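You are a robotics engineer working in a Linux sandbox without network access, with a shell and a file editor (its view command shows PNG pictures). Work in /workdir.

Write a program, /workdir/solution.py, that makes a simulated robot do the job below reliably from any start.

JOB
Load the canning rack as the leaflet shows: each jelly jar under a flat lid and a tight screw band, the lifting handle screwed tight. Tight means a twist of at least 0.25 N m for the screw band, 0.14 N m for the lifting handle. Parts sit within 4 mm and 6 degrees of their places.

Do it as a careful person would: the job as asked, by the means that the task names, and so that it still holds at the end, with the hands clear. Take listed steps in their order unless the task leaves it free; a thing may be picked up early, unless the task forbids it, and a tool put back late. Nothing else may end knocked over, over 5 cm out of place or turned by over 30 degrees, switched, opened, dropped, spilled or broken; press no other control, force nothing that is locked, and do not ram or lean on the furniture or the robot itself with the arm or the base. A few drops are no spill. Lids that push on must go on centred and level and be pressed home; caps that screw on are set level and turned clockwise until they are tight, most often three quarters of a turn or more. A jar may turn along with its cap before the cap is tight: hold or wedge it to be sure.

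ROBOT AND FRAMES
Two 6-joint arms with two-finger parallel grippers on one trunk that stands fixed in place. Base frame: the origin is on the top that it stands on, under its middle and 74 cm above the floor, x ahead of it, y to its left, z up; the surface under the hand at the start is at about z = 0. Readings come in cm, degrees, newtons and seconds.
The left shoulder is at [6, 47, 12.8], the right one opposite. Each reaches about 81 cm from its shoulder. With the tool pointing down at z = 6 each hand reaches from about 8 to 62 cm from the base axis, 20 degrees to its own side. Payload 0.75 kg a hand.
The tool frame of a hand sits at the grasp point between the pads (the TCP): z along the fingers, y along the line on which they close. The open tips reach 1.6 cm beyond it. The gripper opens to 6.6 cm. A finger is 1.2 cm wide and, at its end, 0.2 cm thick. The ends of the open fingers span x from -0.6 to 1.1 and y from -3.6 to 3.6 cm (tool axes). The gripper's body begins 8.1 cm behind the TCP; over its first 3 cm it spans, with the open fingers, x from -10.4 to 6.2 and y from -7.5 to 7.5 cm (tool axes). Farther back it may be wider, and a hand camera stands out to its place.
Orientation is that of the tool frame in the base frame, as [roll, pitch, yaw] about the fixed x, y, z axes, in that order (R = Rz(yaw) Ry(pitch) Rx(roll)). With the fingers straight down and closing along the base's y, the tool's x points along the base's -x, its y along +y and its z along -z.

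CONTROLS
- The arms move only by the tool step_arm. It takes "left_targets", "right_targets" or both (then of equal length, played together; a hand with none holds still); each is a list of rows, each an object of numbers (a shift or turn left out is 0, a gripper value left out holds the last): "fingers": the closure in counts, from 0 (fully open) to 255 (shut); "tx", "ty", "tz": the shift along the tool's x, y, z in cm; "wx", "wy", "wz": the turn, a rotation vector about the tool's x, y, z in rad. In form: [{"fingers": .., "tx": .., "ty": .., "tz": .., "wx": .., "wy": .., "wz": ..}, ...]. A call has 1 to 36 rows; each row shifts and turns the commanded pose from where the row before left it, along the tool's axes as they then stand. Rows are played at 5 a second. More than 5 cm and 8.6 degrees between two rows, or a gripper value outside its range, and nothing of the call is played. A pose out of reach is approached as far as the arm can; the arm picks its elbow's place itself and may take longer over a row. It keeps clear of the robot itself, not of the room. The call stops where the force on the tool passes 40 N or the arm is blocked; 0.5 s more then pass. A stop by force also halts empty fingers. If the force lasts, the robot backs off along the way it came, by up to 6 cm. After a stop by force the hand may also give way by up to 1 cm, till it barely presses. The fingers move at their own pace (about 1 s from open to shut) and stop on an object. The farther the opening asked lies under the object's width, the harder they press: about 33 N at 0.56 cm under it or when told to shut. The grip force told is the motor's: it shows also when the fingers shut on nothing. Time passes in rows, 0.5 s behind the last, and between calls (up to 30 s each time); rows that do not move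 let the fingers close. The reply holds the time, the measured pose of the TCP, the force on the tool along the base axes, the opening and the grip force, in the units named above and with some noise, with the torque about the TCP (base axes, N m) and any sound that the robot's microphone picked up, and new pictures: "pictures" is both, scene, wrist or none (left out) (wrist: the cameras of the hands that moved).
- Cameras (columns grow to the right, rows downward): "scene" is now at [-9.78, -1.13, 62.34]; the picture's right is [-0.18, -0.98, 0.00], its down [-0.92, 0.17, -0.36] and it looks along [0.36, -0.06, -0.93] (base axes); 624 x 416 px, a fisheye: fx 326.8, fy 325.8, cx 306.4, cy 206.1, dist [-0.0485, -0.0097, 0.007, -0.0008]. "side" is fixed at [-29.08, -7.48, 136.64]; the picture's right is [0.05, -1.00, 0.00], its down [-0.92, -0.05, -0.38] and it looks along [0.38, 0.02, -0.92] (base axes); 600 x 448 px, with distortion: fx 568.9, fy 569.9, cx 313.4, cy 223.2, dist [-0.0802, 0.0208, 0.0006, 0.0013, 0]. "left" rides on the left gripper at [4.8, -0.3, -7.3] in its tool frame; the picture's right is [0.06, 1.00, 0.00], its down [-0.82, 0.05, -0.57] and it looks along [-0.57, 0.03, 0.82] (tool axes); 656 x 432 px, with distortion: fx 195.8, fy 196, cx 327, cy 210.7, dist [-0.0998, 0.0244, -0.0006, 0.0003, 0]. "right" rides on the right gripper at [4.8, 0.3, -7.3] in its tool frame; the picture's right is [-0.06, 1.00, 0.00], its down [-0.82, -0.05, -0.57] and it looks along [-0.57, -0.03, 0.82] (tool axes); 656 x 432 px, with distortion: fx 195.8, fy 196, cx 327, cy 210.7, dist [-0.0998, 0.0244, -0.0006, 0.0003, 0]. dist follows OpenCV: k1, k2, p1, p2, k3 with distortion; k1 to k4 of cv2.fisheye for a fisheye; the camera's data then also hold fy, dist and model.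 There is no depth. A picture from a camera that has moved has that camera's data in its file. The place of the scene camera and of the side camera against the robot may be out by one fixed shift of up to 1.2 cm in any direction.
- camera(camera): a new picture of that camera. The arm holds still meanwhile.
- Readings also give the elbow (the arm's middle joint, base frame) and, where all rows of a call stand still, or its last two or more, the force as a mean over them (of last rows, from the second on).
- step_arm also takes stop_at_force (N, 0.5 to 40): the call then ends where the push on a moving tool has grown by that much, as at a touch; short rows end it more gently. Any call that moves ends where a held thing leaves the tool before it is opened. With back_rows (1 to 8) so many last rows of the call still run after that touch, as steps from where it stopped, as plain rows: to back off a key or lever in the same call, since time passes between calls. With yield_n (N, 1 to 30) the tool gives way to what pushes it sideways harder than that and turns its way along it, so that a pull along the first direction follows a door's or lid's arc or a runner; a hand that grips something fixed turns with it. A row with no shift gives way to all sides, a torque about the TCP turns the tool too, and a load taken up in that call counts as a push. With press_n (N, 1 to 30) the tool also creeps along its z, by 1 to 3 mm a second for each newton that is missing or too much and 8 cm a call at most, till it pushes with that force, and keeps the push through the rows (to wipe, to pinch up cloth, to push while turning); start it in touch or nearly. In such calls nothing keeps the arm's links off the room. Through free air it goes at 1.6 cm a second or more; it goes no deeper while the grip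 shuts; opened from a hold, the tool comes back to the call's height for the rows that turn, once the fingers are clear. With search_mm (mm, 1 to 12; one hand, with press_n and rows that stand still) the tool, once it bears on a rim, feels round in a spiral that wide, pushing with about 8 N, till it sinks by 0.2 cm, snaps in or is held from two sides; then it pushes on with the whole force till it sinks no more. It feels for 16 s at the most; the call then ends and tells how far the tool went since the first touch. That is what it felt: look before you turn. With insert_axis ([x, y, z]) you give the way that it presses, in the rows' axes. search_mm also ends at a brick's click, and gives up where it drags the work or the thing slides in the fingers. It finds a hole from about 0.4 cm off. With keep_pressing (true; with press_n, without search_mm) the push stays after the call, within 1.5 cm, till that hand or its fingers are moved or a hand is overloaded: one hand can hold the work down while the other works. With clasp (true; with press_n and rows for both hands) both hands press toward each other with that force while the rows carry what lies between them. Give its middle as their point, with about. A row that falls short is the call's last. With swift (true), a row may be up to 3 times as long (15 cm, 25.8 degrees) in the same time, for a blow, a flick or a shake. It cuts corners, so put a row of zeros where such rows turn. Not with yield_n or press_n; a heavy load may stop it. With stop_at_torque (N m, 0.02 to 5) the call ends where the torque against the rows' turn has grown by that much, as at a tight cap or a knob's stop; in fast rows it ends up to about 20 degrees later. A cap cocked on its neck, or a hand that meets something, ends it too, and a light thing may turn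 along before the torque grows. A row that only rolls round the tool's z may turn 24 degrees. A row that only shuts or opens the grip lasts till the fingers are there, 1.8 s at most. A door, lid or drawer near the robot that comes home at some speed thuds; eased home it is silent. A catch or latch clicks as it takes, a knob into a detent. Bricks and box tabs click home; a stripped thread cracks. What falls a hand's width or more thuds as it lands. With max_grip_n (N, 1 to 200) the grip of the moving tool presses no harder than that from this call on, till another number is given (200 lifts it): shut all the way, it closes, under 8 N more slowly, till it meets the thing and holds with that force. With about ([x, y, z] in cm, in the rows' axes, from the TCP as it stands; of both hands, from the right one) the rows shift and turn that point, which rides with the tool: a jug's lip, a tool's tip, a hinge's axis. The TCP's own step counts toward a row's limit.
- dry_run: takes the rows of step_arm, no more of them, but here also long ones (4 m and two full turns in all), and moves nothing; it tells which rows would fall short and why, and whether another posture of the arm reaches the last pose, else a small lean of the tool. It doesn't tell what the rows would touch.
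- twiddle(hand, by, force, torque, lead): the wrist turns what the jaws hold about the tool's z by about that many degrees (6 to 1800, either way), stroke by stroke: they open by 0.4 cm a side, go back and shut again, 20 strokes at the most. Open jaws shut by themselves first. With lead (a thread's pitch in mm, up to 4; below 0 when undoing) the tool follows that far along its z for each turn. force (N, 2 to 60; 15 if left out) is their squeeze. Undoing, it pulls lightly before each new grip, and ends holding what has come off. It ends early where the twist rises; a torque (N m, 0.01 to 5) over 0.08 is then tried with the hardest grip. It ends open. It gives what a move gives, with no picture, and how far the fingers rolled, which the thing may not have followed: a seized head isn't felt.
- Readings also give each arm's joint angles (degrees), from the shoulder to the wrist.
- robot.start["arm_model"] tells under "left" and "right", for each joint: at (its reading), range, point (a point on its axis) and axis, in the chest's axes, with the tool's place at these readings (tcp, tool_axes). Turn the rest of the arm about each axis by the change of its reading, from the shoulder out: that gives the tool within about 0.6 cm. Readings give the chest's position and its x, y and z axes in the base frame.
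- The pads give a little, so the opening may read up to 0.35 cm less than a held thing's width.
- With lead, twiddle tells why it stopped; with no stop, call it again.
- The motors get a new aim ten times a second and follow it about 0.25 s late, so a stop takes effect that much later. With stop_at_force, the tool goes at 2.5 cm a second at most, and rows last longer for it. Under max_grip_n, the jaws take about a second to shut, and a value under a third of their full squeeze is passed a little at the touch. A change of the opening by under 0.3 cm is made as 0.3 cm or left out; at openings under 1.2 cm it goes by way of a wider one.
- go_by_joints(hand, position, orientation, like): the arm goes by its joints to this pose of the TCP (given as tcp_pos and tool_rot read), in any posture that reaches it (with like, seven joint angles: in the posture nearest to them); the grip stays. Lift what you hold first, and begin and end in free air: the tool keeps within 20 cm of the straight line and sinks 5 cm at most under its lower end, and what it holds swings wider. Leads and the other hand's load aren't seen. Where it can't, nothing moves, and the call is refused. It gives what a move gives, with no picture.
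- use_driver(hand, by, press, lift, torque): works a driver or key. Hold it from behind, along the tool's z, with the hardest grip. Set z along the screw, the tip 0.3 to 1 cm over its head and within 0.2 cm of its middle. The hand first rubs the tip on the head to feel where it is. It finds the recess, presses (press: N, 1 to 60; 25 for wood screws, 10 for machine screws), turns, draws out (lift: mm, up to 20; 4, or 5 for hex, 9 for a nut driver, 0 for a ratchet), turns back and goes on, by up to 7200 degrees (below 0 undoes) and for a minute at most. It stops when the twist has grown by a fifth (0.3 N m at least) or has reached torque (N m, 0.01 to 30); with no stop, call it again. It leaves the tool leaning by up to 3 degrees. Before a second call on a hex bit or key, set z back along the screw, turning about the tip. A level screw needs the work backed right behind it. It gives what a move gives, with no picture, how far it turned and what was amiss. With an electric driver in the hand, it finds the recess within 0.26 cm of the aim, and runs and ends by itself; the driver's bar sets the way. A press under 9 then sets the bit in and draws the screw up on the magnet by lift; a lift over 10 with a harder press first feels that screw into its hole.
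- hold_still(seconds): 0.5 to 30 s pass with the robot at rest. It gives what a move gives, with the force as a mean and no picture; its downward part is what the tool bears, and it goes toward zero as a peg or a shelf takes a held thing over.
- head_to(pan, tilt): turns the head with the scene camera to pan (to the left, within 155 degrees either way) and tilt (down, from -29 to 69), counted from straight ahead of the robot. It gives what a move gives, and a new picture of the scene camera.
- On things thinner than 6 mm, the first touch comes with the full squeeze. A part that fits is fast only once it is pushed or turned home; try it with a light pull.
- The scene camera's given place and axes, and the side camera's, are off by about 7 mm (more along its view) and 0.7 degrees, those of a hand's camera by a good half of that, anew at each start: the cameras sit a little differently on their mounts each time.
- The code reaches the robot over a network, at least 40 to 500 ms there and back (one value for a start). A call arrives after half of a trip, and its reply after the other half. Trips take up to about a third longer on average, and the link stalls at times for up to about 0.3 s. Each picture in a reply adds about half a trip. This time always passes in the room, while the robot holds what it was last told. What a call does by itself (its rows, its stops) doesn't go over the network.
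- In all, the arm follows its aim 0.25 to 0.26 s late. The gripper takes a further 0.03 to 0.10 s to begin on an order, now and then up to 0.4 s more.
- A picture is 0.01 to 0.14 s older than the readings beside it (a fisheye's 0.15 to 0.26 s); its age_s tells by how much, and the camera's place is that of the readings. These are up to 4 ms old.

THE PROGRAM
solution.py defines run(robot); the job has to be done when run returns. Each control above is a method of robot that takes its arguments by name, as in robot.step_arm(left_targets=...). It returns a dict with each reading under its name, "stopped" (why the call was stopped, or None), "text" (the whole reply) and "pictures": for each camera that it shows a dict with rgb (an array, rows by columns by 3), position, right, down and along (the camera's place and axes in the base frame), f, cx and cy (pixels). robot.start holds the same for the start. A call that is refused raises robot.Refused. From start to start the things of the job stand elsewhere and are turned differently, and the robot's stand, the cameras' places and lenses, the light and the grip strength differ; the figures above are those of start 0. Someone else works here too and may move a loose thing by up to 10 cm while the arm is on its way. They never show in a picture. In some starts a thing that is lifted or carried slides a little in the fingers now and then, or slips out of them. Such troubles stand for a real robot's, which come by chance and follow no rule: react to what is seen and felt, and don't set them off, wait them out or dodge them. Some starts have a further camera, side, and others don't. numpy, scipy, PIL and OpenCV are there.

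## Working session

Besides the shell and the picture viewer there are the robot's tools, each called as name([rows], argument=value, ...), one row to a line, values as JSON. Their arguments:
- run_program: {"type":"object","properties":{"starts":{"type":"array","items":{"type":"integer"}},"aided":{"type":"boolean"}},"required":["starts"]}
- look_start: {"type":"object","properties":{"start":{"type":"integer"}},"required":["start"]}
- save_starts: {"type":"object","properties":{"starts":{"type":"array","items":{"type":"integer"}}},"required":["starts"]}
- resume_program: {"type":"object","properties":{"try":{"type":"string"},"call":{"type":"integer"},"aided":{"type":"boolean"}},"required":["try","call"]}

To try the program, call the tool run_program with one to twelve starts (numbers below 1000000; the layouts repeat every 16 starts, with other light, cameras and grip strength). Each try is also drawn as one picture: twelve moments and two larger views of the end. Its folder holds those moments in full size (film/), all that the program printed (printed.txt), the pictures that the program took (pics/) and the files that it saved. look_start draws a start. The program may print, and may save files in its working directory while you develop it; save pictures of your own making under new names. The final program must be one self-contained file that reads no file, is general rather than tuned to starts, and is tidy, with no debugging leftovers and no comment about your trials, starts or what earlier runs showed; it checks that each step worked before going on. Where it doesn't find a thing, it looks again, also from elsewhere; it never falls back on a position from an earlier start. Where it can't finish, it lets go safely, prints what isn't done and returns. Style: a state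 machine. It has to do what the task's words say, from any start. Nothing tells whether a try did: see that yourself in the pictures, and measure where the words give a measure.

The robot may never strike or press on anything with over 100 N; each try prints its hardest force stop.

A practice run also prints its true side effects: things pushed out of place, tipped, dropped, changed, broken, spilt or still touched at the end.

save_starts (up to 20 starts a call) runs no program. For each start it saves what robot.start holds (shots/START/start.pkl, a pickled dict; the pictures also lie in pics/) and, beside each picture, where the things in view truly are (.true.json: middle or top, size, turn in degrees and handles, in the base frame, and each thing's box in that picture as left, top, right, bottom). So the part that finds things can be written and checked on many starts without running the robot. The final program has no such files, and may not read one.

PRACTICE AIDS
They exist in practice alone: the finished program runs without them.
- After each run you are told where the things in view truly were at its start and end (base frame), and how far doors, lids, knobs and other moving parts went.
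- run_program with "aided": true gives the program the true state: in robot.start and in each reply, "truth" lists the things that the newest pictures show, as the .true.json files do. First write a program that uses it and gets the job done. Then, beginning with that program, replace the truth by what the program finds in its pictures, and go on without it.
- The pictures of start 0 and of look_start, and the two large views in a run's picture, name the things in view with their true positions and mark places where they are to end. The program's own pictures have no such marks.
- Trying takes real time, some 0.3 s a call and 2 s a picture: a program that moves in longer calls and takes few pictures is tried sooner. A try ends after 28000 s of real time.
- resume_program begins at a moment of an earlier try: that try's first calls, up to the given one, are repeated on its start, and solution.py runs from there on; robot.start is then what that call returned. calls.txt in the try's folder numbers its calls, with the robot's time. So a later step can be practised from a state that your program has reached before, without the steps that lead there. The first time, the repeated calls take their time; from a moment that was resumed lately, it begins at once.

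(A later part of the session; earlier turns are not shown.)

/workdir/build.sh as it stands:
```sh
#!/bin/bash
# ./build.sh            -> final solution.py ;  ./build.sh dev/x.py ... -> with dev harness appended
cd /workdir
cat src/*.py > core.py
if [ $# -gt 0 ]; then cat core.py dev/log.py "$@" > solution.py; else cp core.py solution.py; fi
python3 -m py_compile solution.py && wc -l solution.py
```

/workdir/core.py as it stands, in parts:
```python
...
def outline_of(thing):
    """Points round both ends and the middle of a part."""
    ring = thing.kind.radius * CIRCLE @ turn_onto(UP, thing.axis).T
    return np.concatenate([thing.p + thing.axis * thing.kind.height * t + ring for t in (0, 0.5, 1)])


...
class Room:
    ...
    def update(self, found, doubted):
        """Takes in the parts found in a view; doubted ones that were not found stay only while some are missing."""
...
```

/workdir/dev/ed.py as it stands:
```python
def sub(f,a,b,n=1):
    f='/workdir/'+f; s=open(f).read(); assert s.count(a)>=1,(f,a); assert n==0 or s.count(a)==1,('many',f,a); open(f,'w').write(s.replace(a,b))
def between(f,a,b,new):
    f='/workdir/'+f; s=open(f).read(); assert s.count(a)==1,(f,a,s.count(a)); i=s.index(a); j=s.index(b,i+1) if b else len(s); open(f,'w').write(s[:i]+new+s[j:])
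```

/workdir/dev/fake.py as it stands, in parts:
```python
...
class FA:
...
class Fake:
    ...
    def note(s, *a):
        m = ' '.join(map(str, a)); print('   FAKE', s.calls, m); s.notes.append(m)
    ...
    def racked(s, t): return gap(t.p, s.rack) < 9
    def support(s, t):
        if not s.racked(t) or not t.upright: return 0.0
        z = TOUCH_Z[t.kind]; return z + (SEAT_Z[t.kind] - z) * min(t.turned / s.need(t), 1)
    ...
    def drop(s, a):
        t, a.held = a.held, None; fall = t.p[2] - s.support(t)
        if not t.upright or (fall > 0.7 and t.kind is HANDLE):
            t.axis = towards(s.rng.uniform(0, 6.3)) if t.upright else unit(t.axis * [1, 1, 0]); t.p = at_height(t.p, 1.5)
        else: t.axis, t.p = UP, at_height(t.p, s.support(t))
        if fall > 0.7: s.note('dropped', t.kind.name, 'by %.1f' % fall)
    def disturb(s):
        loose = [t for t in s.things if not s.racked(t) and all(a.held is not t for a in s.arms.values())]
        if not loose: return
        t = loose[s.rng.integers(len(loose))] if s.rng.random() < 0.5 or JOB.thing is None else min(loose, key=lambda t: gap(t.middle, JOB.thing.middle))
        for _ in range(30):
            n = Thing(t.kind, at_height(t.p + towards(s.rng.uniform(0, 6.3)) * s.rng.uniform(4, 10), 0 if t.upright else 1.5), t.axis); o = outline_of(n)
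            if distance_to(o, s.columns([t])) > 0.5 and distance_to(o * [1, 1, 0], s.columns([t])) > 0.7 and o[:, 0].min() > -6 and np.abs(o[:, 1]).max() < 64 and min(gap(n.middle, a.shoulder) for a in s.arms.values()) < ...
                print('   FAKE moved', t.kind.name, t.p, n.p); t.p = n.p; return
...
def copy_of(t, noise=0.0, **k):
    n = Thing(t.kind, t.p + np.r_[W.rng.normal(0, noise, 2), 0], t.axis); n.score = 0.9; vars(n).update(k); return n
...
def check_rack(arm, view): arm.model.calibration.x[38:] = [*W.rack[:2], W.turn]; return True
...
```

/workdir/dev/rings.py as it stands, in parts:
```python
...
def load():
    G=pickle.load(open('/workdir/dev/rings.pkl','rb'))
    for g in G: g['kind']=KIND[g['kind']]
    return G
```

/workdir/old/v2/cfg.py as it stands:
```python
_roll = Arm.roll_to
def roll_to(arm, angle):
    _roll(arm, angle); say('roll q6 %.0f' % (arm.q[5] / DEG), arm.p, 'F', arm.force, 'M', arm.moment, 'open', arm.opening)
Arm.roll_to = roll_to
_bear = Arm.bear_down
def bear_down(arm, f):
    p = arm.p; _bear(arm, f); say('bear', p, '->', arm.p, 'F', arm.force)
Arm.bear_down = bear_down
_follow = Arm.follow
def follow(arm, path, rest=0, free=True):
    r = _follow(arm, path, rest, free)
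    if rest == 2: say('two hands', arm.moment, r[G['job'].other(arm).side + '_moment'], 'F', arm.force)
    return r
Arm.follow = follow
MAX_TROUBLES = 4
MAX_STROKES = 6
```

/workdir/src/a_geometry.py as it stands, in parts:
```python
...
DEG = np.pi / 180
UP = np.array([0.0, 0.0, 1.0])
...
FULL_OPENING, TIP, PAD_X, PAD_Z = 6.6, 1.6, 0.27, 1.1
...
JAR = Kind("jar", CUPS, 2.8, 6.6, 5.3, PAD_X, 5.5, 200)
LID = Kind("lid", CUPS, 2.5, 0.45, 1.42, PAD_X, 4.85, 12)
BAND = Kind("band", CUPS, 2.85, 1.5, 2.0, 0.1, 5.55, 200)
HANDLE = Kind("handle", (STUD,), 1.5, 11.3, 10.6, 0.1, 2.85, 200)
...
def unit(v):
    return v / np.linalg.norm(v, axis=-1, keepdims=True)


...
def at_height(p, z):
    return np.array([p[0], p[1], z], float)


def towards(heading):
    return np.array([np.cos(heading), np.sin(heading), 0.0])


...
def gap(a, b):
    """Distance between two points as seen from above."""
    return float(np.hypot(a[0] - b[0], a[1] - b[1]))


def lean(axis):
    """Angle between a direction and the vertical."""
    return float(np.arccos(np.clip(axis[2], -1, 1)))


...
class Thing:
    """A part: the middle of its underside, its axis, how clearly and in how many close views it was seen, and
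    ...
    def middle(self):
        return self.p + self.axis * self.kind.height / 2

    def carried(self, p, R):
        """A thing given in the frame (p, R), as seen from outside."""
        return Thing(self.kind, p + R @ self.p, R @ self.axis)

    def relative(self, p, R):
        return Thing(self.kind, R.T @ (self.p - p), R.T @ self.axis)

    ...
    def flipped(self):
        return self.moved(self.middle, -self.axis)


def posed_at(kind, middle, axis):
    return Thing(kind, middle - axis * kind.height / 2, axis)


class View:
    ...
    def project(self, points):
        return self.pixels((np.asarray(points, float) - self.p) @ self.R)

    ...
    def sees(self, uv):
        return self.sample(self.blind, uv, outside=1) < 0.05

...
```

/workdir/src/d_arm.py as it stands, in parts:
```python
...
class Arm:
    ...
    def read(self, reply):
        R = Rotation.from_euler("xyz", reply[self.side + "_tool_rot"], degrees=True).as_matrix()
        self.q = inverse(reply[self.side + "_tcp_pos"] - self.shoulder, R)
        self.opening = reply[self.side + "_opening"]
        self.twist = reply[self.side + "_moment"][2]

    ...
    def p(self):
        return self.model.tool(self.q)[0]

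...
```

```bash
cd /workdir; cat dev/fake.py dev/harness.py dev/cfg.py dev/log.py dev/ed.py
```

```text
# kinematic stand-in: python3 dev/fake.py seed0 seed1 [move_p] [slip_p] [-v]
import sys, pickle, time, traceback, io, contextlib
exec(open('/workdir/core.py').read())
np.set_printoptions(precision=2, suppress=True, linewidth=200)
NAMES = {'homemade jelly jar': JAR, 'flat lid': LID, 'screw band': BAND, 'lifting handle': HANDLE}
LOW, HIGH = np.array([-175, -104, 2, -175, -105, -175]) * DEG, np.array([175, 70, 178, 175, 126, 175]) * DEG
class FA:
    pass
class Fake:
    class Refused(Exception): pass
    def __init__(s, seed, move_p, slip_p):
        s.rng = np.random.default_rng(seed); n = seed % 16; s.move_p, s.slip_p = move_p, slip_p
        s.start = pickle.load(open(f'/workdir/shots/{n}/start.pkl', 'rb')); s.T = pickle.load(open(f'/workdir/shots/{n}/truth.pkl', 'rb'))
        s.things, s.scenery, s.notes, s.calls, s.rows = [], [], [], 0, 0
        for t in s.T:
            c = np.array(t['centre']); a = t['yaw'] * DEG; u = towards(a); nn = towards(a + np.pi / 2)
            if t['name'] in NAMES:
                k = NAMES[t['name']]; s.things.append(Thing(k, c - u * k.height / 2, u) if t['tilt'] > 45 else Thing(k, at_height(c, t['foot_top_z'][0]))); s.things[-1].turned = 0
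            if t['name'] == 'canning rack': s.rack, s.turn = at_height(c, 0), wrap(a, np.pi / 2)
            if t['name'] == 'leaflet':
                nn *= np.sign(nn[0]); s.scenery += [(*(c + u * k + nn * (-9.65 + d))[:2], 1.8, h) for k in np.arange(-21, 22, 2) for d, h in LEAFLET_SLOPE]
            if t['name'] == 'lid board': s.scenery += [(*(c + u * k)[:2], 3.1, 0.7) for k in np.arange(-13, 14, 2)]
        s.arms = {}
        for side in ('left', 'right'):
            a = s.arms[side] = FA(); a.side = side; a.shoulder = np.array(s.start['chest position']) + s.start['arm_model'][side]['point'][1]
            a.p = np.array(s.start[side + '_tcp_pos']) - a.shoulder; a.R = Rotation.from_euler('xyz', s.start[side + '_tool_rot'], degrees=True).as_matrix()
            a.q = inverse(a.p, a.R); a.opening, a.held, a.twist = 6.6, None, 0
        s.cups = [s.rack + rot_z(s.turn + k * np.pi / 2) @ [CUP_OFFSET, CUP_OFFSET, 0] for k in range(4)]
    def note(s, *a):
        m = ' '.join(map(str, a)); print('   FAKE', s.calls, m); s.notes.append(m)
    def pose(s, a): p, R = forward(a.q); return p + a.shoulder, R
    def racked(s, t): return gap(t.p, s.rack) < 9
    def support(s, t):
        if not s.racked(t) or not t.upright: return 0.0
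        z = TOUCH_Z[t.kind]; return z + (SEAT_Z[t.kind] - z) * min(t.turned / s.need(t), 1)
    def need(s, t): return (450 if t.kind is BAND else 1440) * DEG
    def columns(s, skip=()):
        c = Room.MAST + [(*x[:2], x[2] - 1.2, x[3]) for x in s.scenery] + [(*s.rack[:2], PLATE_R, PLATE_Z)] + [(*c[:2], 3.4, CUP_Z) for c in s.cups] + [(*a.shoulder[:2], *z) for a in s.arms.values() for z in ((10, 2), (7.5, 20))]
        for t in s.things:
            if t not in skip and (t.upright or t.kind is not HANDLE): c = c + columns_of(t)
            elif t not in skip: c = c + [(*(t.p + t.axis * k)[:2], r, t.p[2] + r) for k, r in [(0.3, 1.4), (10.2, 1.5)] + [(k, .45) for k in range(1, 10)]]
        return np.array(c)
    def collide(s, a):
        p, R = s.pose(a); shape = p + hand_shape(round(a.opening, 1)) @ R.T
        near = [t for t in s.things if gap(t.middle, p) < 2.5 or t is a.held]
        d = distance_to(shape, s.columns(near))
        if d < -0.15 or shape[:, 2].min() < -0.1: s.hits.append(('hand', a.side, round(min(d, shape[:, 2].min()), 2), p.round(1)))
        if a.held and not s.racked(a.held):
            d = distance_to(outline_of(a.held), s.columns([a.held]))
            if d < -0.15: s.hits.append(('load', a.side, round(d, 2), p.round(1)))
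        b = [b for b in s.arms.values() if b is not a][0]; pb, Rb = s.pose(b)
        if gap(p, pb) < 35 and cKDTree(pb + hand_shape(round(b.opening, 1)) @ Rb.T).query(shape)[0].min() < 0.3: s.hits.append(('arms', p.round(1)))
    def fingers(s, a, counts):
        want = 6.6 * (1 - counts / 255); p, R = s.pose(a)
        if want > a.opening:
            a.opening = want
            if a.held: s.drop(a)
            return
        a.opening = want
        for t in s.things:
            l = t.relative(p, R); k = (np.array([PAD_X, 0, PAD_Z]) - l.p) @ l.axis; off = l.p + k * l.axis - [PAD_X, 0, PAD_Z]
            if -0.3 < k < t.kind.height + 0.3 and abs(off[0]) < 0.8 and abs(off[1]) < 0.7 and abs(off[2]) < 0.8:
                w = ROD_WIDTH if t.kind is HANDLE and 1 < k < 9 else t.kind.width
                if t.kind is LID and any(o.kind is BAND and gap(o.p, t.p) < 1 for o in s.things): continue
                if w > a.opening: a.opening, a.held, a.rel = w, t, Thing(t.kind, l.p - [0, off[1] * (not s.racked(t)), 0], l.axis)
        if a.held: a.slip = s.rng.integers(2, 14) if s.rng.random() < s.slip_p and not s.racked(a.held) else -1
    def drop(s, a):
        t, a.held = a.held, None; fall = t.p[2] - s.support(t)
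        if not t.upright or (fall > 0.7 and t.kind is HANDLE):
            t.axis = towards(s.rng.uniform(0, 6.3)) if t.upright else unit(t.axis * [1, 1, 0]); t.p = at_height(t.p, 1.5)
        else: t.axis, t.p = UP, at_height(t.p, s.support(t))
        if fall > 0.7: s.note('dropped', t.kind.name, 'by %.1f' % fall)
    def disturb(s):
        loose = [t for t in s.things if not s.racked(t) and all(a.held is not t for a in s.arms.values())]
        if not loose: return
        t = loose[s.rng.integers(len(loose))] if s.rng.random() < 0.5 or JOB.thing is None else min(loose, key=lambda t: gap(t.middle, JOB.thing.middle))
        for _ in range(30):
            n = Thing(t.kind, at_height(t.p + towards(s.rng.uniform(0, 6.3)) * s.rng.uniform(4, 10), 0 if t.upright else 1.5), t.axis); o = outline_of(n)
            if distance_to(o, s.columns([t])) > 0.5 and distance_to(o * [1, 1, 0], s.columns([t])) > 0.7 and o[:, 0].min() > -6 and np.abs(o[:, 1]).max() < 64 and min(gap(n.middle, a.shoulder) for a in s.arms.values()) < 56 and all(np.linalg.norm(s.pose(a)[0] - x.middle) > 10 for a in s.arms.values() for x in (n, t)):
                print('   FAKE moved', t.kind.name, t.p, n.p); t.p = n.p; return
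    def step_arm(s, left_targets=None, right_targets=None, pictures=None, max_grip_n=None):
        a = s.arms['left' if left_targets else 'right']; rows = left_targets or right_targets; s.calls += 1; s.rows += len(rows); s.hits = []; extra = {}
        assert len(rows) <= 36
        if len(rows) > 8 and s.rng.random() < s.move_p: s.disturb()
        for r in rows:
            if 'fingers' in r:
                if r is rows[0]: s.fingers(a, r['fingers'])
                continue
            t, w = np.array([r.get(k, 0) for k in ('tx', 'ty', 'tz')]), np.array([r.get(k, 0) for k in ('wx', 'wy', 'wz')])
            if np.linalg.norm(t) > 5 or np.linalg.norm(w) > (24 if np.abs(w[:2]).max() < 1e-5 and np.abs(t).max() < 1e-4 else 8.6) * DEG: raise s.Refused(f'row too long {t} {w}')
            a.p, a.R = a.p + a.R @ t, a.R @ from_vector(w); aim = inverse(a.p, a.R)
            if np.any(aim < LOW) or np.any(aim > HIGH) or np.abs(aim - a.q).max() > 60 * DEG:
                s.note('OUT OF REACH', a.side, aim / DEG, a.q / DEG); extra[a.side + ' hand out of reach'] = 1; a.p, a.R = forward(a.q); break
            R0 = s.pose(a)[1]; a.q = np.clip(a.q, aim - JOINT_PLAY, aim + JOINT_PLAY); p, R = s.pose(a); h = a.held
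            if h:
                both = all(b.held for b in s.arms.values()); spin = -to_vector(R @ R0.T)[2]
                seated = s.racked(h) and h.kind in (BAND, HANDLE) and h.p[2] < TOUCH_Z[h.kind] + 0.1
                if seated:
                    limit = s.need(h) + (30 * DEG if both or h.kind is HANDLE else -10 * DEG); h.turned = max(h.turned, min(h.turned + spin, limit))
                    a.twist = 0.05 + max(h.turned - s.need(h), 0) / DEG * 0.05
                    for b in s.arms.values(): b.twist = b.twist if b is a else -0.7 * a.twist * both
                n = a.rel.carried(p, R); low = s.support(h) - n.p[2] if n.upright else 0
                if low > 0: a.q = inverse(p + low * UP - a.shoulder, R); n.p[2] += low
                if both or (seated and low > -0.3): h.p[2] = s.support(h)
                else: h.p, h.axis = n.p, n.axis
                a.slip -= 1
                if a.slip == 0 and not s.racked(h) and distance_to(outline_of(h) * [1, 1, 0], s.columns([h])) > 0.5: s.drop(a); a.opening = 0
            else: a.twist = 0
            s.collide(a)
        if s.hits: s.note('HIT', JOB.state.__name__, len(s.hits), min(s.hits, key=lambda h: h[2] if len(h) > 2 else -9))
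        return dict(s.reply([a.side] if pictures else []), **extra)
    def reply(s, cams):
        out = dict(stopped=None, pictures={c: s.start['pictures'][c] for c in cams})
        for side, a in s.arms.items():
            p, R = s.pose(a); out.update({side + '_tcp_pos': p, side + '_tool_rot': Rotation.from_matrix(R).as_euler('xyz', degrees=True), side + '_opening': a.opening, side + '_moment': [0, 0, a.twist]})
        return out
    def head_to(s, pan, tilt):
        r = s.reply([]); s.calls += 1; R = rot_z(pan * DEG) @ rot_y((90 + tilt) * DEG) @ rot_z(-np.pi / 2)
        r['pictures']['scene'] = dict(s.start['pictures']['scene'], right=R[:, 0], down=R[:, 1], along=R[:, 2]); return r
def find_rack(view): return W.rack + np.r_[W.rng.normal(0, 0.7, 2), 0]
def find_scenery(view, rack): return W.scenery
def copy_of(t, noise=0.0, **k):
    n = Thing(t.kind, t.p + np.r_[W.rng.normal(0, noise, 2), 0], t.axis); n.score = 0.9; vars(n).update(k); return n
def find_things(view, centre, half):
    return [copy_of(t, 0.7 if view.fisheye else 0.1) for t in W.things if np.all(np.abs(t.middle[:2] - centre[:2]) < half) and view.sees(view.project([t.middle]))[0] and all(a.held is not t for a in W.arms.values())]
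def measure(view, thing, free_height=False, spread=1.0):
    T = [t for t in W.things if t.kind is thing.kind and gap(t.middle, thing.middle) < spread * 1.2 and view.sees(view.project(outline_of(t))).mean() > 0.4]
    return copy_of(T[0], 0.04, measured=True) if T else None
def locate(view, thing): return measure(view, thing, spread=2)
def measure_held(view, load, p, R):
    T = [t for t in W.things if t.kind is load.kind and np.linalg.norm(t.middle - load.carried(p, R).middle) < 2]
    return Thing(load.kind, T[0].relative(p, R).p * [1, 0, 1], unit(T[0].relative(p, R).axis * [1, 0, 1])) if T else load
def check_rack(arm, view): arm.model.calibration.x[38:] = [*W.rack[:2], W.turn]; return True
Arm.check_rack = check_rack; ArmModel.add_fingers = lambda *a: True
def attempt(seed, move_p, slip_p, verbose):
    global W, JOB
    W = Fake(seed, move_p, slip_p); JOB = Job(W); out = io.StringIO(); count = Counter(); t0 = time.process_time(); slow = 0
    with contextlib.redirect_stdout(sys.stdout if verbose else out):
        try:
            while JOB.state:
                name = JOB.state.__name__; count[name] += 1; t1 = time.process_time()
                if name not in ('choose', 'deliver'): print(W.calls, name, JOB.arm and JOB.arm.side, JOB.thing and (JOB.thing.kind.name, JOB.thing.p), JOB.number)
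                JOB.step()
        except Exception: W.notes.append(traceback.format_exc()); print(W.notes[-1])
    ok = all(W.racked(t) and abs(t.p[2] - SEAT_Z[t.kind]) < 0.1 and min(gap(t.p, c) for c in W.cups + [W.rack]) < 0.4 for t in W.things)
    msgs = [l for l in out.getvalue().split('\n') if l and not l[0].isdigit() and not l.startswith(('   FAKE', 'The rack'))]
    print(seed, 'L%d' % (seed % 16), 'OK' if ok else 'FAILED', 'calls', W.calls, 'rows', W.rows, 'cpu %.0f' % (time.process_time() - t0), {k: count[k] for k in ('relay', 'survey', 'search', 'recover', 'look_closer')}, flush=True)
    for m, c in Counter(W.notes + msgs).most_common(6): print('      ', c, m[-400:])
if __name__ == '__main__':
    a = [x for x in sys.argv[1:] if x != '-v'] + [0, 0]
    for seed in range(int(a[0]), int(a[1])): attempt(seed, float(a[2]), float(a[3]), '-v' in sys.argv)
RESUME = None
VERBOSE = True
STOP_AT = None
G = {}
LOG = open('verbose.txt', 'w')
_print = print
def print(*a, file=None, **k):
    _print(*a, file=LOG, flush=True)
    if file is None and not str(a[0]).isdigit(): _print(G['robot'].n if 'robot' in G else '', *a, **k)
NAMES = {'homemade jelly jar': JAR, 'flat lid': LID, 'screw band': BAND, 'lifting handle': HANDLE}
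def say(*a):
    if VERBOSE: print('   ', G['robot'].n, *a, file=LOG, flush=True)
def plain(t): return None if t is None else (t.kind.name, t.p.copy(), t.axis.copy(), t.score, t.looks)
KIND = {k.name: k for k in (JAR, LID, BAND, HANDLE)}
def unplain(t):
    if t is None: return None
    x = Thing(KIND[t[0]], t[1], t[2]); x.score, x.looks = t[3:]; return x
def freeze(v, job):
    if isinstance(v, Thing): return ('@thing', plain(v), next((i for i, t in enumerate(job.room.things) if t is v), None))
    if isinstance(v, Kind): return ('@kind', v.name)
    if isinstance(v, Arm): return ('@arm', job.arms.index(v))
    if callable(v) and hasattr(v, '__self__'): return ('@state', v.__name__)
    if isinstance(v, (list, set, tuple)): return ('@' + type(v).__name__, [freeze(x, job) for x in v])
    if isinstance(v, dict): return ('@' + type(v).__name__, [(freeze(a, job), freeze(b, job)) for a, b in v.items()])
    return v
def thaw(v, job, things=None):
    if not (isinstance(v, tuple) and v and isinstance(v[0], str) and v[0][0] == '@'): return v
    t = v[0][1:]
    if t == 'thing': return things[v[2]] if things and v[2] is not None else unplain(v[1])
    if t == 'kind': return KIND[v[1]]
    if t == 'arm': return job.arms[v[1]]
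    if t == 'state': return getattr(job, v[1])
    if t in ('dict', 'Counter'): return (dict if t == 'dict' else Counter)({thaw(a, job, things): thaw(b, job, things) for a, b in v[1]})
    return dict(list=list, set=set, tuple=tuple)[t](thaw(x, job, things) for x in v[1])
def snapshot(job):
    f = lambda o, skip: {k: freeze(v, job) for k, v in vars(o).items() if k not in skip and not isinstance(v, View)}
    return dict(job=f(job, ('robot', 'calibration', 'arms', 'room')), room=f(job.room, ('calibration', 'arms')), cal=(job.calibration.x.copy(), job.calibration.P.copy()),
                arms=[f(a, ('robot', 'model')) for a in job.arms], mounts=[(a.model.mount_p, a.model.mount_R) for a in job.arms], start=G['start'])
def restore(robot, path):
    st = pickle.load(open(path, 'rb')); now = robot.start; robot.start = G['start'] = st['start']; job = Job(robot)
    job.calibration.x, job.calibration.P = st['cal']
    for k, v in st['room'].items(): setattr(job.room, k, thaw(v, job))
    for k, v in st['job'].items(): setattr(job, k, thaw(v, job, job.room.things))
    for a, d, m in zip(job.arms, st['arms'], st['mounts']):
        for k, v in d.items(): setattr(a, k, thaw(v, job))
        a.model.mount_p, a.model.mount_R = m; a.read(now)
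    robot.n = int(path.split('_')[-1][:-4]); return job
# ---- hooks
import sys as _sys
def caller(n=2): return _sys._getframe(n).f_code.co_name
def reading(arm, key): return np.array(G['robot'].last[arm.side + '_' + key])
def off_truth(t):
    T = [x for x in G['robot'].truth or [] if NAMES.get(x['name']) is t.kind]
    if not T: return ''
    x = min(T, key=lambda x: np.linalg.norm(x['centre'] - t.middle)); d = t.middle - x['centre']
    return 'err %s tilt %.1f/%.1f%s' % (d, lean(t.axis) / DEG, x['tilt'], ' BIG' if np.hypot(*d[:2]) > 0.4 or abs(d[2]) > 0.5 else '')
def brief(t): return None if t is None else '%s %s %.2f %s' % (t.kind.name, t.p, t.score, off_truth(t))
def hook(owner, name, after):
    old = getattr(owner, name) if owner else globals()[name]
    def new(*a, **k):
        who, n = caller(), G['robot'].n; before = a[0].p if isinstance(a[0], Arm) else None
        r = old(*a, **k); after(dict(r=r, who=who, calls=G['robot'].n - n, before=before), *a, **k); return r
    if owner: setattr(owner, name, new)
    else: globals()[name] = new
def _look(h, arm):
    v = h['r']; arm.robot.note('view', dict(tag=h['who'], state=G['job'].state.__name__, side=arm.side, p=v.p, R=v.R, tool=(arm.p, arm.R), opening=arm.opening, q=arm.q, x=arm.model.calibration.x.copy(),
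                                mount=arm.model.mount(), load=plain(arm.load), number=G['job'].number), None)
hook(Arm, 'look', _look)
def _check(h, arm, view):
    c = arm.model.calibration; arm.robot.note('placed', dict(p=view.p, R=view.R, tool=(arm.p, arm.R), ok=h['r'], x=c.x.copy()), None)
    T = [x['centre'][:2] for x in G['robot'].truth or [] if x['name'] == 'canning rack']
    say('rack', h['r'], c.rack[:2], '%.1f' % (c.rack_turn / DEG), c.rack[:2] - T[0] if T else '')
hook(Arm, 'check_rack', _check)
hook(Arm, 'settle', lambda h, arm, p, R, *a, **k: say('settle', arm.side, p, 'from', h['before'] - p, 'to', arm.p - p, 'tilt %.1f' % (angle_between(R, arm.R) / DEG), 'calls', h['calls']))
hook(Arm, 'creep', lambda h, arm, p, R, *a, **k: say('creep left %.2f' % h['r'], p, 'miss', arm.p - p, 'F', reading(arm, 'force'), 'calls', h['calls']))
hook(Arm, 'set_fingers', lambda h, arm, opening, **k: opening < 1 and say('grip', arm.side, arm.opening, reading(arm, 'gripper_force'), 'moved', arm.p - h['before'], 'M', reading(arm, 'moment')))
hook(Arm, 'screw', lambda h, arm, axis, roll, force: say('screw q6 %.0f' % (arm.q[5] / DEG), 'off', (arm.p - axis)[:2], 'z %.2f' % arm.p[2], 'f', force, 'F', reading(arm, 'force'), 'twist', arm.twist, 'open', arm.opening))
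hook(Arm, 'follow', lambda h, arm, path, rest=0, free=True: rest == 2 and say('two hands turner', arm.twist, 'holder', reading(G['job'].other(arm), 'moment')[2], 'F', reading(arm, 'force')))
hook(None, 'measure', lambda h, view, thing, **k: h['who'] in ('see_part', 'put_in_rack') and say('measure', thing.kind.name, thing.p, '->', brief(h['r'])))
hook(Job, 'spot_again', lambda h, job, arm, thing: say('spot', thing.p, '->', brief(h['r'])))
hook(None, 'measure_held', lambda h, view, load, p, R: say('held', 'unseen' if h['r'] is load else 'shift %s' % (h['r'].p - load.p), 'axis', h['r'].axis, off_truth(h['r'].carried(p, R))))
hook(Room, 'survey', lambda h, room, view: [say('   survey', brief(t)) for t in room.things])
def run(robot):
    robot = G['robot'] = Logged(robot)
    G['start'] = {k: ({c: dict(p, rgb=p['rgb'][:4, :4]) for c, p in v.items()} if k == 'pictures' else v) for k, v in robot.start.items()}
    job = G['job'] = restore(robot, RESUME) if RESUME else Job(robot)
    if RESUME and 'prepare' in globals(): prepare(job)
    while job.state:
        name = job.state.__name__
        if name not in ('choose', 'deliver'):
            print(robot.n, 't=%.0f' % robot.time, name, job.arm and job.arm.side, job.thing and job.thing.kind.name, job.number, flush=True)
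        pickle.dump(snapshot(job), open('state_%d.pkl' % robot.n, 'wb'))
        if STOP_AT and STOP_AT(job): print('STOP_AT'); return
        try:
            job.step()
        except Exception:
            print(traceback.format_exc()); return
    print('END calls', robot.n, 'time', robot.time, 'troubles', job.troubles)
STOP_AT = lambda job: job.troubles > 7


# ================================================================ DEV HARNESS
import pickle, time, traceback, io, copy
np.set_printoptions(precision=2, suppress=True, linewidth=200)
class Logged:
    def __init__(s, robot, n=0):
        s._r = robot; s.start = robot.start; s.Refused = robot.Refused; s._f = open('log.pkl', 'wb'); s.n = n
        s.truth = robot.start.get('truth'); s.time = 0; s.note('start', {}, robot.start)
    def note(s, name, k, o):
        if o:
            o = {a: b for a, b in o.items() if a != 'text'}
            o['pictures'] = {c: {a: b for a, b in p.items() if a != 'rgb'} for c, p in (o.get('pictures') or {}).items()}
        pickle.dump((name, k, o, s.n), s._f); s._f.flush()
    def __getattr__(s, n):
        if n.startswith('__'): raise AttributeError(n)
        def f(**k):
            o = getattr(s._r, n)(**k); s.n += 1; s.note(n, k, o); s.time = o.get('time', s.time); s.last = o
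            if o.get('pictures'): s.truth = o.get('truth')
            odd = {x: o[x] for x in o if x not in ('text', 'pictures', 'truth', 'stopped') and not x.startswith(('left_', 'right_', 'chest', 'head', 'time')) and 'joints allow' not in x and 'stops so far' not in x and not x.startswith('stopped in')}
            if odd or o.get('stopped'): print('      !', s.n, o.get('stopped'), odd)
            return o
        return f
def readlog(d):
    out = []
    with open(d + '/log.pkl', 'rb') as f:
        while True:
            try: out.append(pickle.load(f))
            except (EOFError, pickle.UnpicklingError): return out
def sub(f,a,b,n=1):
    f='/workdir/'+f; s=open(f).read(); assert s.count(a)>=1,(f,a); assert n==0 or s.count(a)==1,('many',f,a); open(f,'w').write(s.replace(a,b))
def between(f,a,b,new):
    f='/workdir/'+f; s=open(f).read(); assert s.count(a)==1,(f,a,s.count(a)); i=s.index(a); j=s.index(b,i+1) if b else len(s); open(f,'w').write(s[:i]+new+s[j:])
```

```bash
cd /workdir; python3 - <<'EOF'
exec(open('/workdir/dev/ed.py').read())
f='dev/fake.py'
sub(f,"class FA:\n    pass\n","class FA:\n    pass\nThing.upright = property(lambda t: lean(t.axis) < 40 * DEG)\nROD_WIDTH = 0.9\ndef lying(t): return abs(t.axis[2]) < 0.7\n")
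between(f,"        for t in s.things:\n            l = t.relative(p, R); k =","        if a.held: a.slip =",'''        for t in s.things:
            l = t.relative(p, R); pad = np.array([PAD_X, 0, PAD_Z]); k = (pad - l.p) @ l.axis; off = l.p + k * l.axis - pad
            if abs(l.axis[1]) < 0.5 and -0.6 < k < t.kind.height + 0.6 and abs(off[0]) < 0.9 and abs(off[1]) < 0.7 and abs(off[2]) < 0.9:
                w = ROD_WIDTH if t.kind is HANDLE and 1 < k < 9 else t.kind.width
                if t.kind is LID and any(o.kind is BAND and gap(o.p, t.p) < 1 for o in s.things): continue
                if w > a.opening: a.opening, a.held, a.rel = w, t, Thing(t.kind, l.p - [0, off[1] * (not s.racked(t)), 0], l.axis)
            elif abs(l.axis[1]) > 0.8 and t.kind in (LID, BAND) and np.linalg.norm(l.middle - pad) < t.kind.radius and t.kind.height > a.opening:
                a.opening, a.held, a.rel = t.kind.height, t, posed_at(t.kind, l.middle * [1, 0, 1], l.axis)
''')
between(f,"    def drop(s, a):","    def disturb(s):",'''    def drop(s, a):
        t, a.held = a.held, None; fall = outline_of(t)[:, 2].min() - s.support(t); m = t.middle; k = t.kind
        axis = t.axis
        if fall > 2.5:
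            r = s.rng.random(); side = towards(s.rng.uniform(0, 6.3))
            axis = side if k is HANDLE or (k is JAR and r < 0.6) or (k is BAND and r < 0.1) else -UP if r < 0.5 and k is not JAR else UP
        elif lean(axis) < (70 if k in (LID, BAND) else 12) * DEG: axis = UP
        elif k in (LID, BAND) or axis[2] < -0.95: axis = -UP
        else: axis = unit(axis * [1, 1, 0])
        n = posed_at(k, at_height(m, k.radius if abs(axis[2]) < 0.5 else k.height / 2), axis); t.axis, t.p = n.axis, n.p
        if t.upright: t.p = at_height(t.p, s.support(t))
        if fall > 0.7: s.note('dropped', k.name, 'by %.1f' % fall, 'axis', axis)
''')
sub(f,"n = Thing(t.kind, at_height(t.p + towards(s.rng.uniform(0, 6.3)) * s.rng.uniform(4, 10), 0 if t.upright else 1.5), t.axis)","n = Thing(t.kind, at_height(t.p + towards(s.rng.uniform(0, 6.3)) * s.rng.uniform(4, 10), 0 if t.upright else t.p[2]), t.axis)")
sub(f,"low = s.support(h) - n.p[2] if n.upright else 0","low = s.support(h) - n.p[2] if s.racked(n) else -outline_of(n)[:, 2].min()")
between(f,"def copy_of(","def check_rack(",'''def copy_of(t, noise=0.0, **k):
    n = Thing(t.kind, t.p + np.r_[W.rng.normal(0, noise, 2), 0], t.axis); n.score = 0.9; vars(n).update(k); return n
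def free(t): return all(a.held is not t for a in W.arms.values())
def guess_of(t, noise):
    if t.kind is HANDLE or t.upright: return copy_of(t, noise)
    return copy_of(Thing(t.kind, at_height(t.middle, 0)), noise, score=0.18 if t.kind is JAR else 0.3 if lying(t) else 0.9)
def find_things(view, centre, half):
    return [guess_of(t, 0.7 if view.fisheye else 0.1) for t in W.things if np.all(np.abs(t.middle[:2] - centre[:2]) < half) and view.sees(view.project([t.middle]))[0] and free(t)]
def measure(view, thing, spread=1.0, free_height=False):
    T = [t for t in W.things if t.kind is thing.kind and gap(t.middle, thing.middle) < spread * 1.2 and view.sees(view.project(outline_of(t))).mean() > 0.4 and (abs(t.axis @ thing.axis) > 0.9)]
    if not T: return None
    t = T[0] if T[0].axis @ thing.axis > 0 else T[0].flipped()
    return copy_of(t, 0.04, looks=1)
def shifted(view, thing, spread, free_height=False):
    T = [t for t in W.things if t.kind is thing.kind and gap(t.middle, thing.middle) < 1]
    return copy_of(T[0], 0.04, looks=1) if T else copy_of(thing, score=0.1)
def find_anyhow(views, kind, centre, leniency):
    return [copy_of(t, 0.05, looks=len(views)) for t in W.things if t.kind is kind and free(t) and np.abs(t.middle - centre)[:2].max() < 7]
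def locate(view, thing): return measure(view, thing, spread=2)
def measure_held(view, load, p, R):
    T = [t for t in W.things if t.kind is load.kind and np.linalg.norm(t.middle - load.carried(p, R).middle) < 2]
    return Thing(load.kind, T[0].relative(p, R).p * [1, 0, 1], unit(T[0].relative(p, R).axis * [1, 0, 1])) if T else load
''')
sub(f,"('relay', 'survey', 'search', 'recover', 'look_closer')","('relay', 'survey', 'search', 'recover', 'examine', 'fetch_anyhow')")
sub(f,"ok = all(W.racked(t) and","ok = all(W.racked(t) and t.upright and")
EOF
./build.sh >/dev/null; (timeout 500 python3 dev/fake.py 0 8 > /tmp/f1.txt 2>&1 &) ; timeout 500 python3 dev/fake.py 8 16 > /tmp/f2.txt 2>&1; sleep 20; cat /tmp/f1.txt /tmp/f2.txt
```

```text
0 L0 FAILED calls 772 rows 4269 cpu 13 {'relay': 3, 'survey': 12, 'search': 0, 'recover': 11, 'examine': 1, 'fetch_anyhow': 1}
       10 survey: the left hand was stopped: out of reach
       9 OUT OF REACH left [ -73.92   40.55   48.77   -4.83  126.04 -148.99] [ -75.9    41.49   47.67   -5.32  125.42 -153.22]
       2 give_up: the left hand was stopped: out of reach
       1 HIT relay 2 ('hand', 'right', np.float64(-0.1), array([10.2, -9.2,  1.5]))
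       1 HIT relay 1 ('hand', 'right', np.float64(-0.1), array([10.2, -9.2,  1.5]))
       1 HIT fetch 2 ('hand', 'left', np.float64(-0.19), array([10.1, -9.4,  1.4]))
1 L1 OK calls 976 rows 4470 cpu 13 {'relay': 6, 'survey': 2, 'search': 0, 'recover': 0, 'examine': 1, 'fetch_anyhow': 1}
       2 HIT relay 2 ('hand', 'right', np.float64(-0.1), array([11. , -8.7,  1.5]))
       2 HIT relay 1 ('hand', 'right', np.float64(-0.1), array([11. , -8.7,  1.5]))
       1 HIT fetch 2 ('hand', 'left', np.float64(-0.19), array([11. , -9.2,  1.4]))
       1 HIT fetch 1 ('hand', 'left', np.float64(-0.19), array([11. , -9.2,  1.4]))
       1 HIT fetch 2 ('hand', 'left', np.float64(-0.19), array([11. , -9.3,  1.4]))
       1 HIT fetch 1 ('hand', 'left', np.float64(-0.19), array([11. , -9.3,  1.4]))
2 L2 OK calls 917 rows 4251 cpu 12 {'relay': 3, 'survey': 2, 'search': 0, 'recover': 0, 'examine': 1, 'fetch_anyhow': 1}
3 L3 OK calls 935 rows 4512 cpu 13 {'relay': 4, 'survey': 2, 'search': 0, 'recover': 0, 'examine': 1, 'fetch_anyhow': 1}
       2 HIT relay 2 ('hand', 'right', np.float64(-0.1), array([13. ,  9.7,  1.5]))
       2 HIT relay 1 ('hand', 'right', np.float64(-0.1), array([13. ,  9.7,  1.5]))
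       2 HIT fetch 2 ('hand', 'left', np.float64(-0.19), array([13.1,  9.8,  1.4]))
       2 HIT fetch 1 ('hand', 'left', np.float64(-0.19), array([13.1,  9.8,  1.4]))
4 L4 OK calls 962 rows 4317 cpu 12 {'relay': 5, 'survey': 2, 'search': 0, 'recover': 0, 'examine': 1, 'fetch_anyhow': 1}
5 L5 OK calls 967 rows 4532 cpu 14 {'relay': 6, 'survey': 2, 'search': 0, 'recover': 0, 'examine': 1, 'fetch_anyhow': 1}
       3 HIT relay 2 ('hand', 'right', np.float64(-0.1), array([13.3, -0.9,  1.5]))
       3 HIT relay 1 ('hand', 'right', np.float64(-0.1), array([13.3, -0.9,  1.5]))
       2 HIT fetch 2 ('hand', 'left', np.float64(-0.18), array([13.3, -1. ,  1.4]))
       2 HIT fetch 1 ('hand', 'left', np.float64(-0.18), array([13.3, -1. ,  1.4]))
       1 HIT fetch 2 ('hand', 'left', np.float64(-0.18), array([13.2, -1. ,  1.4]))
       1 HIT fetch 1 ('hand', 'left', np.float64(-0.18), array([13.2, -1. ,  1.4]))
6 L6 OK calls 956 rows 4574 cpu 13 {'relay': 5, 'survey': 2, 'search': 0, 'recover': 0, 'examine': 1, 'fetch_anyhow': 1}
       3 HIT relay 2 ('hand', 'right', np.float64(-0.1), array([12.2,  9.8,  1.5]))
       3 HIT relay 1 ('hand', 'right', np.float64(-0.1), array([12.2,  9.8,  1.5]))
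       2 HIT tighten_band 1 ('arms', array([26.8, 12.7,  8.4]))
       1 HIT fetch 2 ('hand', 'left', np.float64(-0.18), array([12. ,  9.7,  1.4]))
       1 HIT fetch 1 ('hand', 'left', np.float64(-0.18), array([12. ,  9.7,  1.4]))
       1 HIT fetch 2 ('hand', 'left', np.float64(-0.19), array([12. ,  9.7,  1.4]))
7 L7 OK calls 916 rows 4563 cpu 13 {'relay': 3, 'survey': 2, 'search': 0, 'recover': 0, 'examine': 1, 'fetch_anyhow': 1}
       1 HIT relay 2 ('hand', 'right', np.float64(-0.1), array([12.2,  9.8,  1.5]))
       1 HIT relay 1 ('hand', 'right', np.float64(-0.1), array([12.2,  9.8,  1.5]))
       1 HIT fetch 2 ('hand', 'left', np.float64(-0.19), array([12.1,  9.7,  1.4]))
       1 HIT fetch 1 ('hand', 'left', np.float64(-0.19), array([12.1,  9.7,  1.4]))
8 L8 OK calls 974 rows 4372 cpu 14 {'relay': 6, 'survey': 2, 'search': 0, 'recover': 0, 'examine': 1, 'fetch_anyhow': 1}
       3 HIT relay 2 ('hand', 'right', np.float64(-0.1), array([15.1, -6.7,  1.5]))
       3 HIT relay 1 ('hand', 'right', np.float64(-0.1), array([15.1, -6.7,  1.5]))
       1 HIT fetch 2 ('hand', 'left', np.float64(-0.18), array([15. , -7.2,  1.4]))
       1 HIT fetch 1 ('hand', 'left', np.float64(-0.18), array([15. , -7.2,  1.4]))
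       1 HIT fetch 2 ('hand', 'left', np.float64(-0.19), array([15. , -7.3,  1.4]))
       1 HIT fetch 1 ('hand', 'left', np.float64(-0.19), array([15. , -7.3,  1.4]))
9 L9 OK calls 970 rows 4359 cpu 13 {'relay': 6, 'survey': 2, 'search': 0, 'recover': 0, 'examine': 1, 'fetch_anyhow': 1}
       3 HIT relay 2 ('hand', 'right', np.float64(-0.1), array([13.2,  1.2,  1.5]))
       3 HIT relay 1 ('hand', 'right', np.float64(-0.1), array([13.2,  1.2,  1.5]))
       1 HIT fetch 2 ('hand', 'left', np.float64(-0.19), array([13.2,  0.9,  1.4]))
       1 HIT fetch 1 ('hand', 'left', np.float64(-0.19), array([13.2,  0.9,  1.4]))
       1 HIT fetch 2 ('hand', 'left', np.float64(-0.18), array([13.2,  0.9,  1.4]))
       1 HIT fetch 1 ('hand', 'left', np.float64(-0.18), array([13.2,  0.9,  1.4]))
10 L10 OK calls 1014 rows 4655 cpu 14 {'relay': 8, 'survey': 2, 'search': 0, 'recover': 0, 'examine': 1, 'fetch_anyhow': 1}
       4 HIT relay 2 ('hand', 'right', np.float64(-0.1), array([15.1,  0.3,  1.5]))
       4 HIT relay 1 ('hand', 'right', np.float64(-0.1), array([15.1,  0.3,  1.5]))
       2 HIT fetch 2 ('hand', 'left', np.float64(-0.18), array([15. , -0.3,  1.4]))
       2 HIT fetch 1 ('hand', 'left', np.float64(-0.18), array([15. , -0.3,  1.4]))
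       1 HIT fetch 2 ('hand', 'left', np.float64(-0.19), array([15. , -0.2,  1.4]))
       1 HIT fetch 1 ('hand', 'left', np.float64(-0.19), array([15. , -0.2,  1.4]))
11 L11 OK calls 892 rows 4214 cpu 12 {'relay': 2, 'survey': 2, 'search': 0, 'recover': 0, 'examine': 1, 'fetch_anyhow': 1}
12 L12 OK calls 912 rows 4182 cpu 12 {'relay': 3, 'survey': 2, 'search': 0, 'recover': 0, 'examine': 1, 'fetch_anyhow': 1}
13 L13 OK calls 872 rows 4184 cpu 11 {'relay': 1, 'survey': 2, 'search': 0, 'recover': 0, 'examine': 1, 'fetch_anyhow': 1}
14 L14 OK calls 916 rows 4454 cpu 12 {'relay': 3, 'survey': 2, 'search': 0, 'recover': 0, 'examine': 1, 'fetch_anyhow': 1}
       1 HIT relay 2 ('hand', 'right', np.float64(-0.1), array([13.1, -9.7,  1.5]))
       1 HIT relay 1 ('hand', 'right', np.float64(-0.1), array([13.1, -9.7,  1.5]))
       1 HIT fetch 2 ('hand', 'left', np.float64(-0.18), array([ 13.3, -10.1,   1.4]))
       1 HIT fetch 1 ('hand', 'left', np.float64(-0.18), array([ 13.3, -10.1,   1.4]))
15 L15 OK calls 939 rows 4596 cpu 13 {'relay': 4, 'survey': 2, 'search': 0, 'recover': 0, 'examine': 1, 'fetch_anyhow': 1}
       2 HIT relay 2 ('hand', 'right', np.float64(-0.1), array([13.3, -0.9,  1.5]))
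       2 HIT relay 1 ('hand', 'right', np.float64(-0.1), array([13.3, -0.9,  1.5]))
       1 HIT fetch 2 ('hand', 'left', np.float64(-0.19), array([13.3, -1.1,  1.4]))
       1 HIT fetch 1 ('hand', 'left', np.float64(-0.19), array([13.3, -1.1,  1.4]))
       1 HIT fetch 2 ('hand', 'left', np.float64(-0.18), array([13.3, -1.1,  1.4]))
       1 HIT fetch 1 ('hand', 'left', np.float64(-0.18), array([13.3, -1.1,  1.4]))
```

```bash
cd /workdir; sed -i 's/shape\[:, 2\].min() < -0.1:/shape[:, 2].min() < -0.25:/' dev/fake.py; python3 dev/fake.py 0 1 0 0 -v | tail -60 | cut -c1-220 | head -40
```

```text
702 examine right ('handle', array([12.63, 10.83,  1.5 ])) 4
715 fetch_anyhow left ('handle', array([12.68, 10.83,  1.5 ])) 4
731 lay_down left ('handle', array([12.68, 10.83,  1.5 ])) 4
   FAKE 732 OUT OF REACH left [ -79.81   42.82   42.63   -6.14  128.09 -162.24] [ -79.81   41.62   46.36   -5.74  124.85 -161.77]
lay_down: the left hand was stopped: out of reach
732 recover left ('handle', array([12.68, 10.83,  1.5 ])) 4
734 survey left ('handle', array([12.68, 10.83,  1.5 ])) 4
   FAKE 735 OUT OF REACH left [ -75.54   39.67   48.71   -5.03  126.05 -152.93] [ -77.81   41.55   47.03   -5.57  125.13 -157.45]
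survey: the left hand was stopped: out of reach
735 recover left ('handle', array([12.68, 10.83,  1.5 ])) 4
737 survey left ('handle', array([12.68, 10.83,  1.5 ])) 4
   FAKE 738 OUT OF REACH left [ -73.7    39.63   49.3    -4.72  126.35 -148.8 ] [ -75.9    41.49   47.67   -5.32  125.42 -153.22]
survey: the left hand was stopped: out of reach
738 recover left ('handle', array([12.68, 10.83,  1.5 ])) 4
740 survey left ('handle', array([12.68, 10.83,  1.5 ])) 4
   FAKE 741 OUT OF REACH left [ -73.92   40.55   48.77   -4.83  126.04 -148.99] [ -75.9    41.49   47.67   -5.32  125.42 -153.22]
survey: the left hand was stopped: out of reach
741 recover left ('handle', array([12.68, 10.83,  1.5 ])) 4
743 survey left ('handle', array([12.68, 10.83,  1.5 ])) 4
   FAKE 744 OUT OF REACH left [ -73.92   40.55   48.77   -4.83  126.04 -148.99] [ -75.9    41.49   47.67   -5.32  125.42 -153.22]
survey: the left hand was stopped: out of reach
744 recover left ('handle', array([12.68, 10.83,  1.5 ])) 4
746 survey left ('handle', array([12.68, 10.83,  1.5 ])) 4
   FAKE 747 OUT OF REACH left [ -73.92   40.55   48.77   -4.83  126.04 -148.99] [ -75.9    41.49   47.67   -5.32  125.42 -153.22]
survey: the left hand was stopped: out of reach
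747 recover left ('handle', array([12.68, 10.83,  1.5 ])) 4
749 survey left ('handle', array([12.68, 10.83,  1.5 ])) 4
   FAKE 750 OUT OF REACH left [ -73.92   40.55   48.77   -4.83  126.04 -148.99] [ -75.9    41.49   47.67   -5.32  125.42 -153.22]
survey: the left hand was stopped: out of reach
750 recover left ('handle', array([12.68, 10.83,  1.5 ])) 4
752 survey left ('handle', array([12.68, 10.83,  1.5 ])) 4
   FAKE 753 OUT OF REACH left [ -73.92   40.55   48.77   -4.83  126.04 -148.99] [ -75.9    41.49   47.67   -5.32  125.42 -153.22]
survey: the left hand was stopped: out of reach
753 recover left ('handle', array([12.68, 10.83,  1.5 ])) 4
755 survey left ('handle', array([12.68, 10.83,  1.5 ])) 4
   FAKE 756 OUT OF REACH left [ -73.92   40.55   48.77   -4.83  126.04 -148.99] [ -75.9    41.49   47.67   -5.32  125.42 -153.22]
survey: the left hand was stopped: out of reach
756 recover left ('handle', array([12.68, 10.83,  1.5 ])) 4
758 survey left ('handle', array([12.68, 10.83,  1.5 ])) 4
   FAKE 759 OUT OF REACH left [ -73.92   40.55   48.77   -4.83  126.04 -148.99] [ -75.9    41.49   47.67   -5.32  125.42 -153.22]
```

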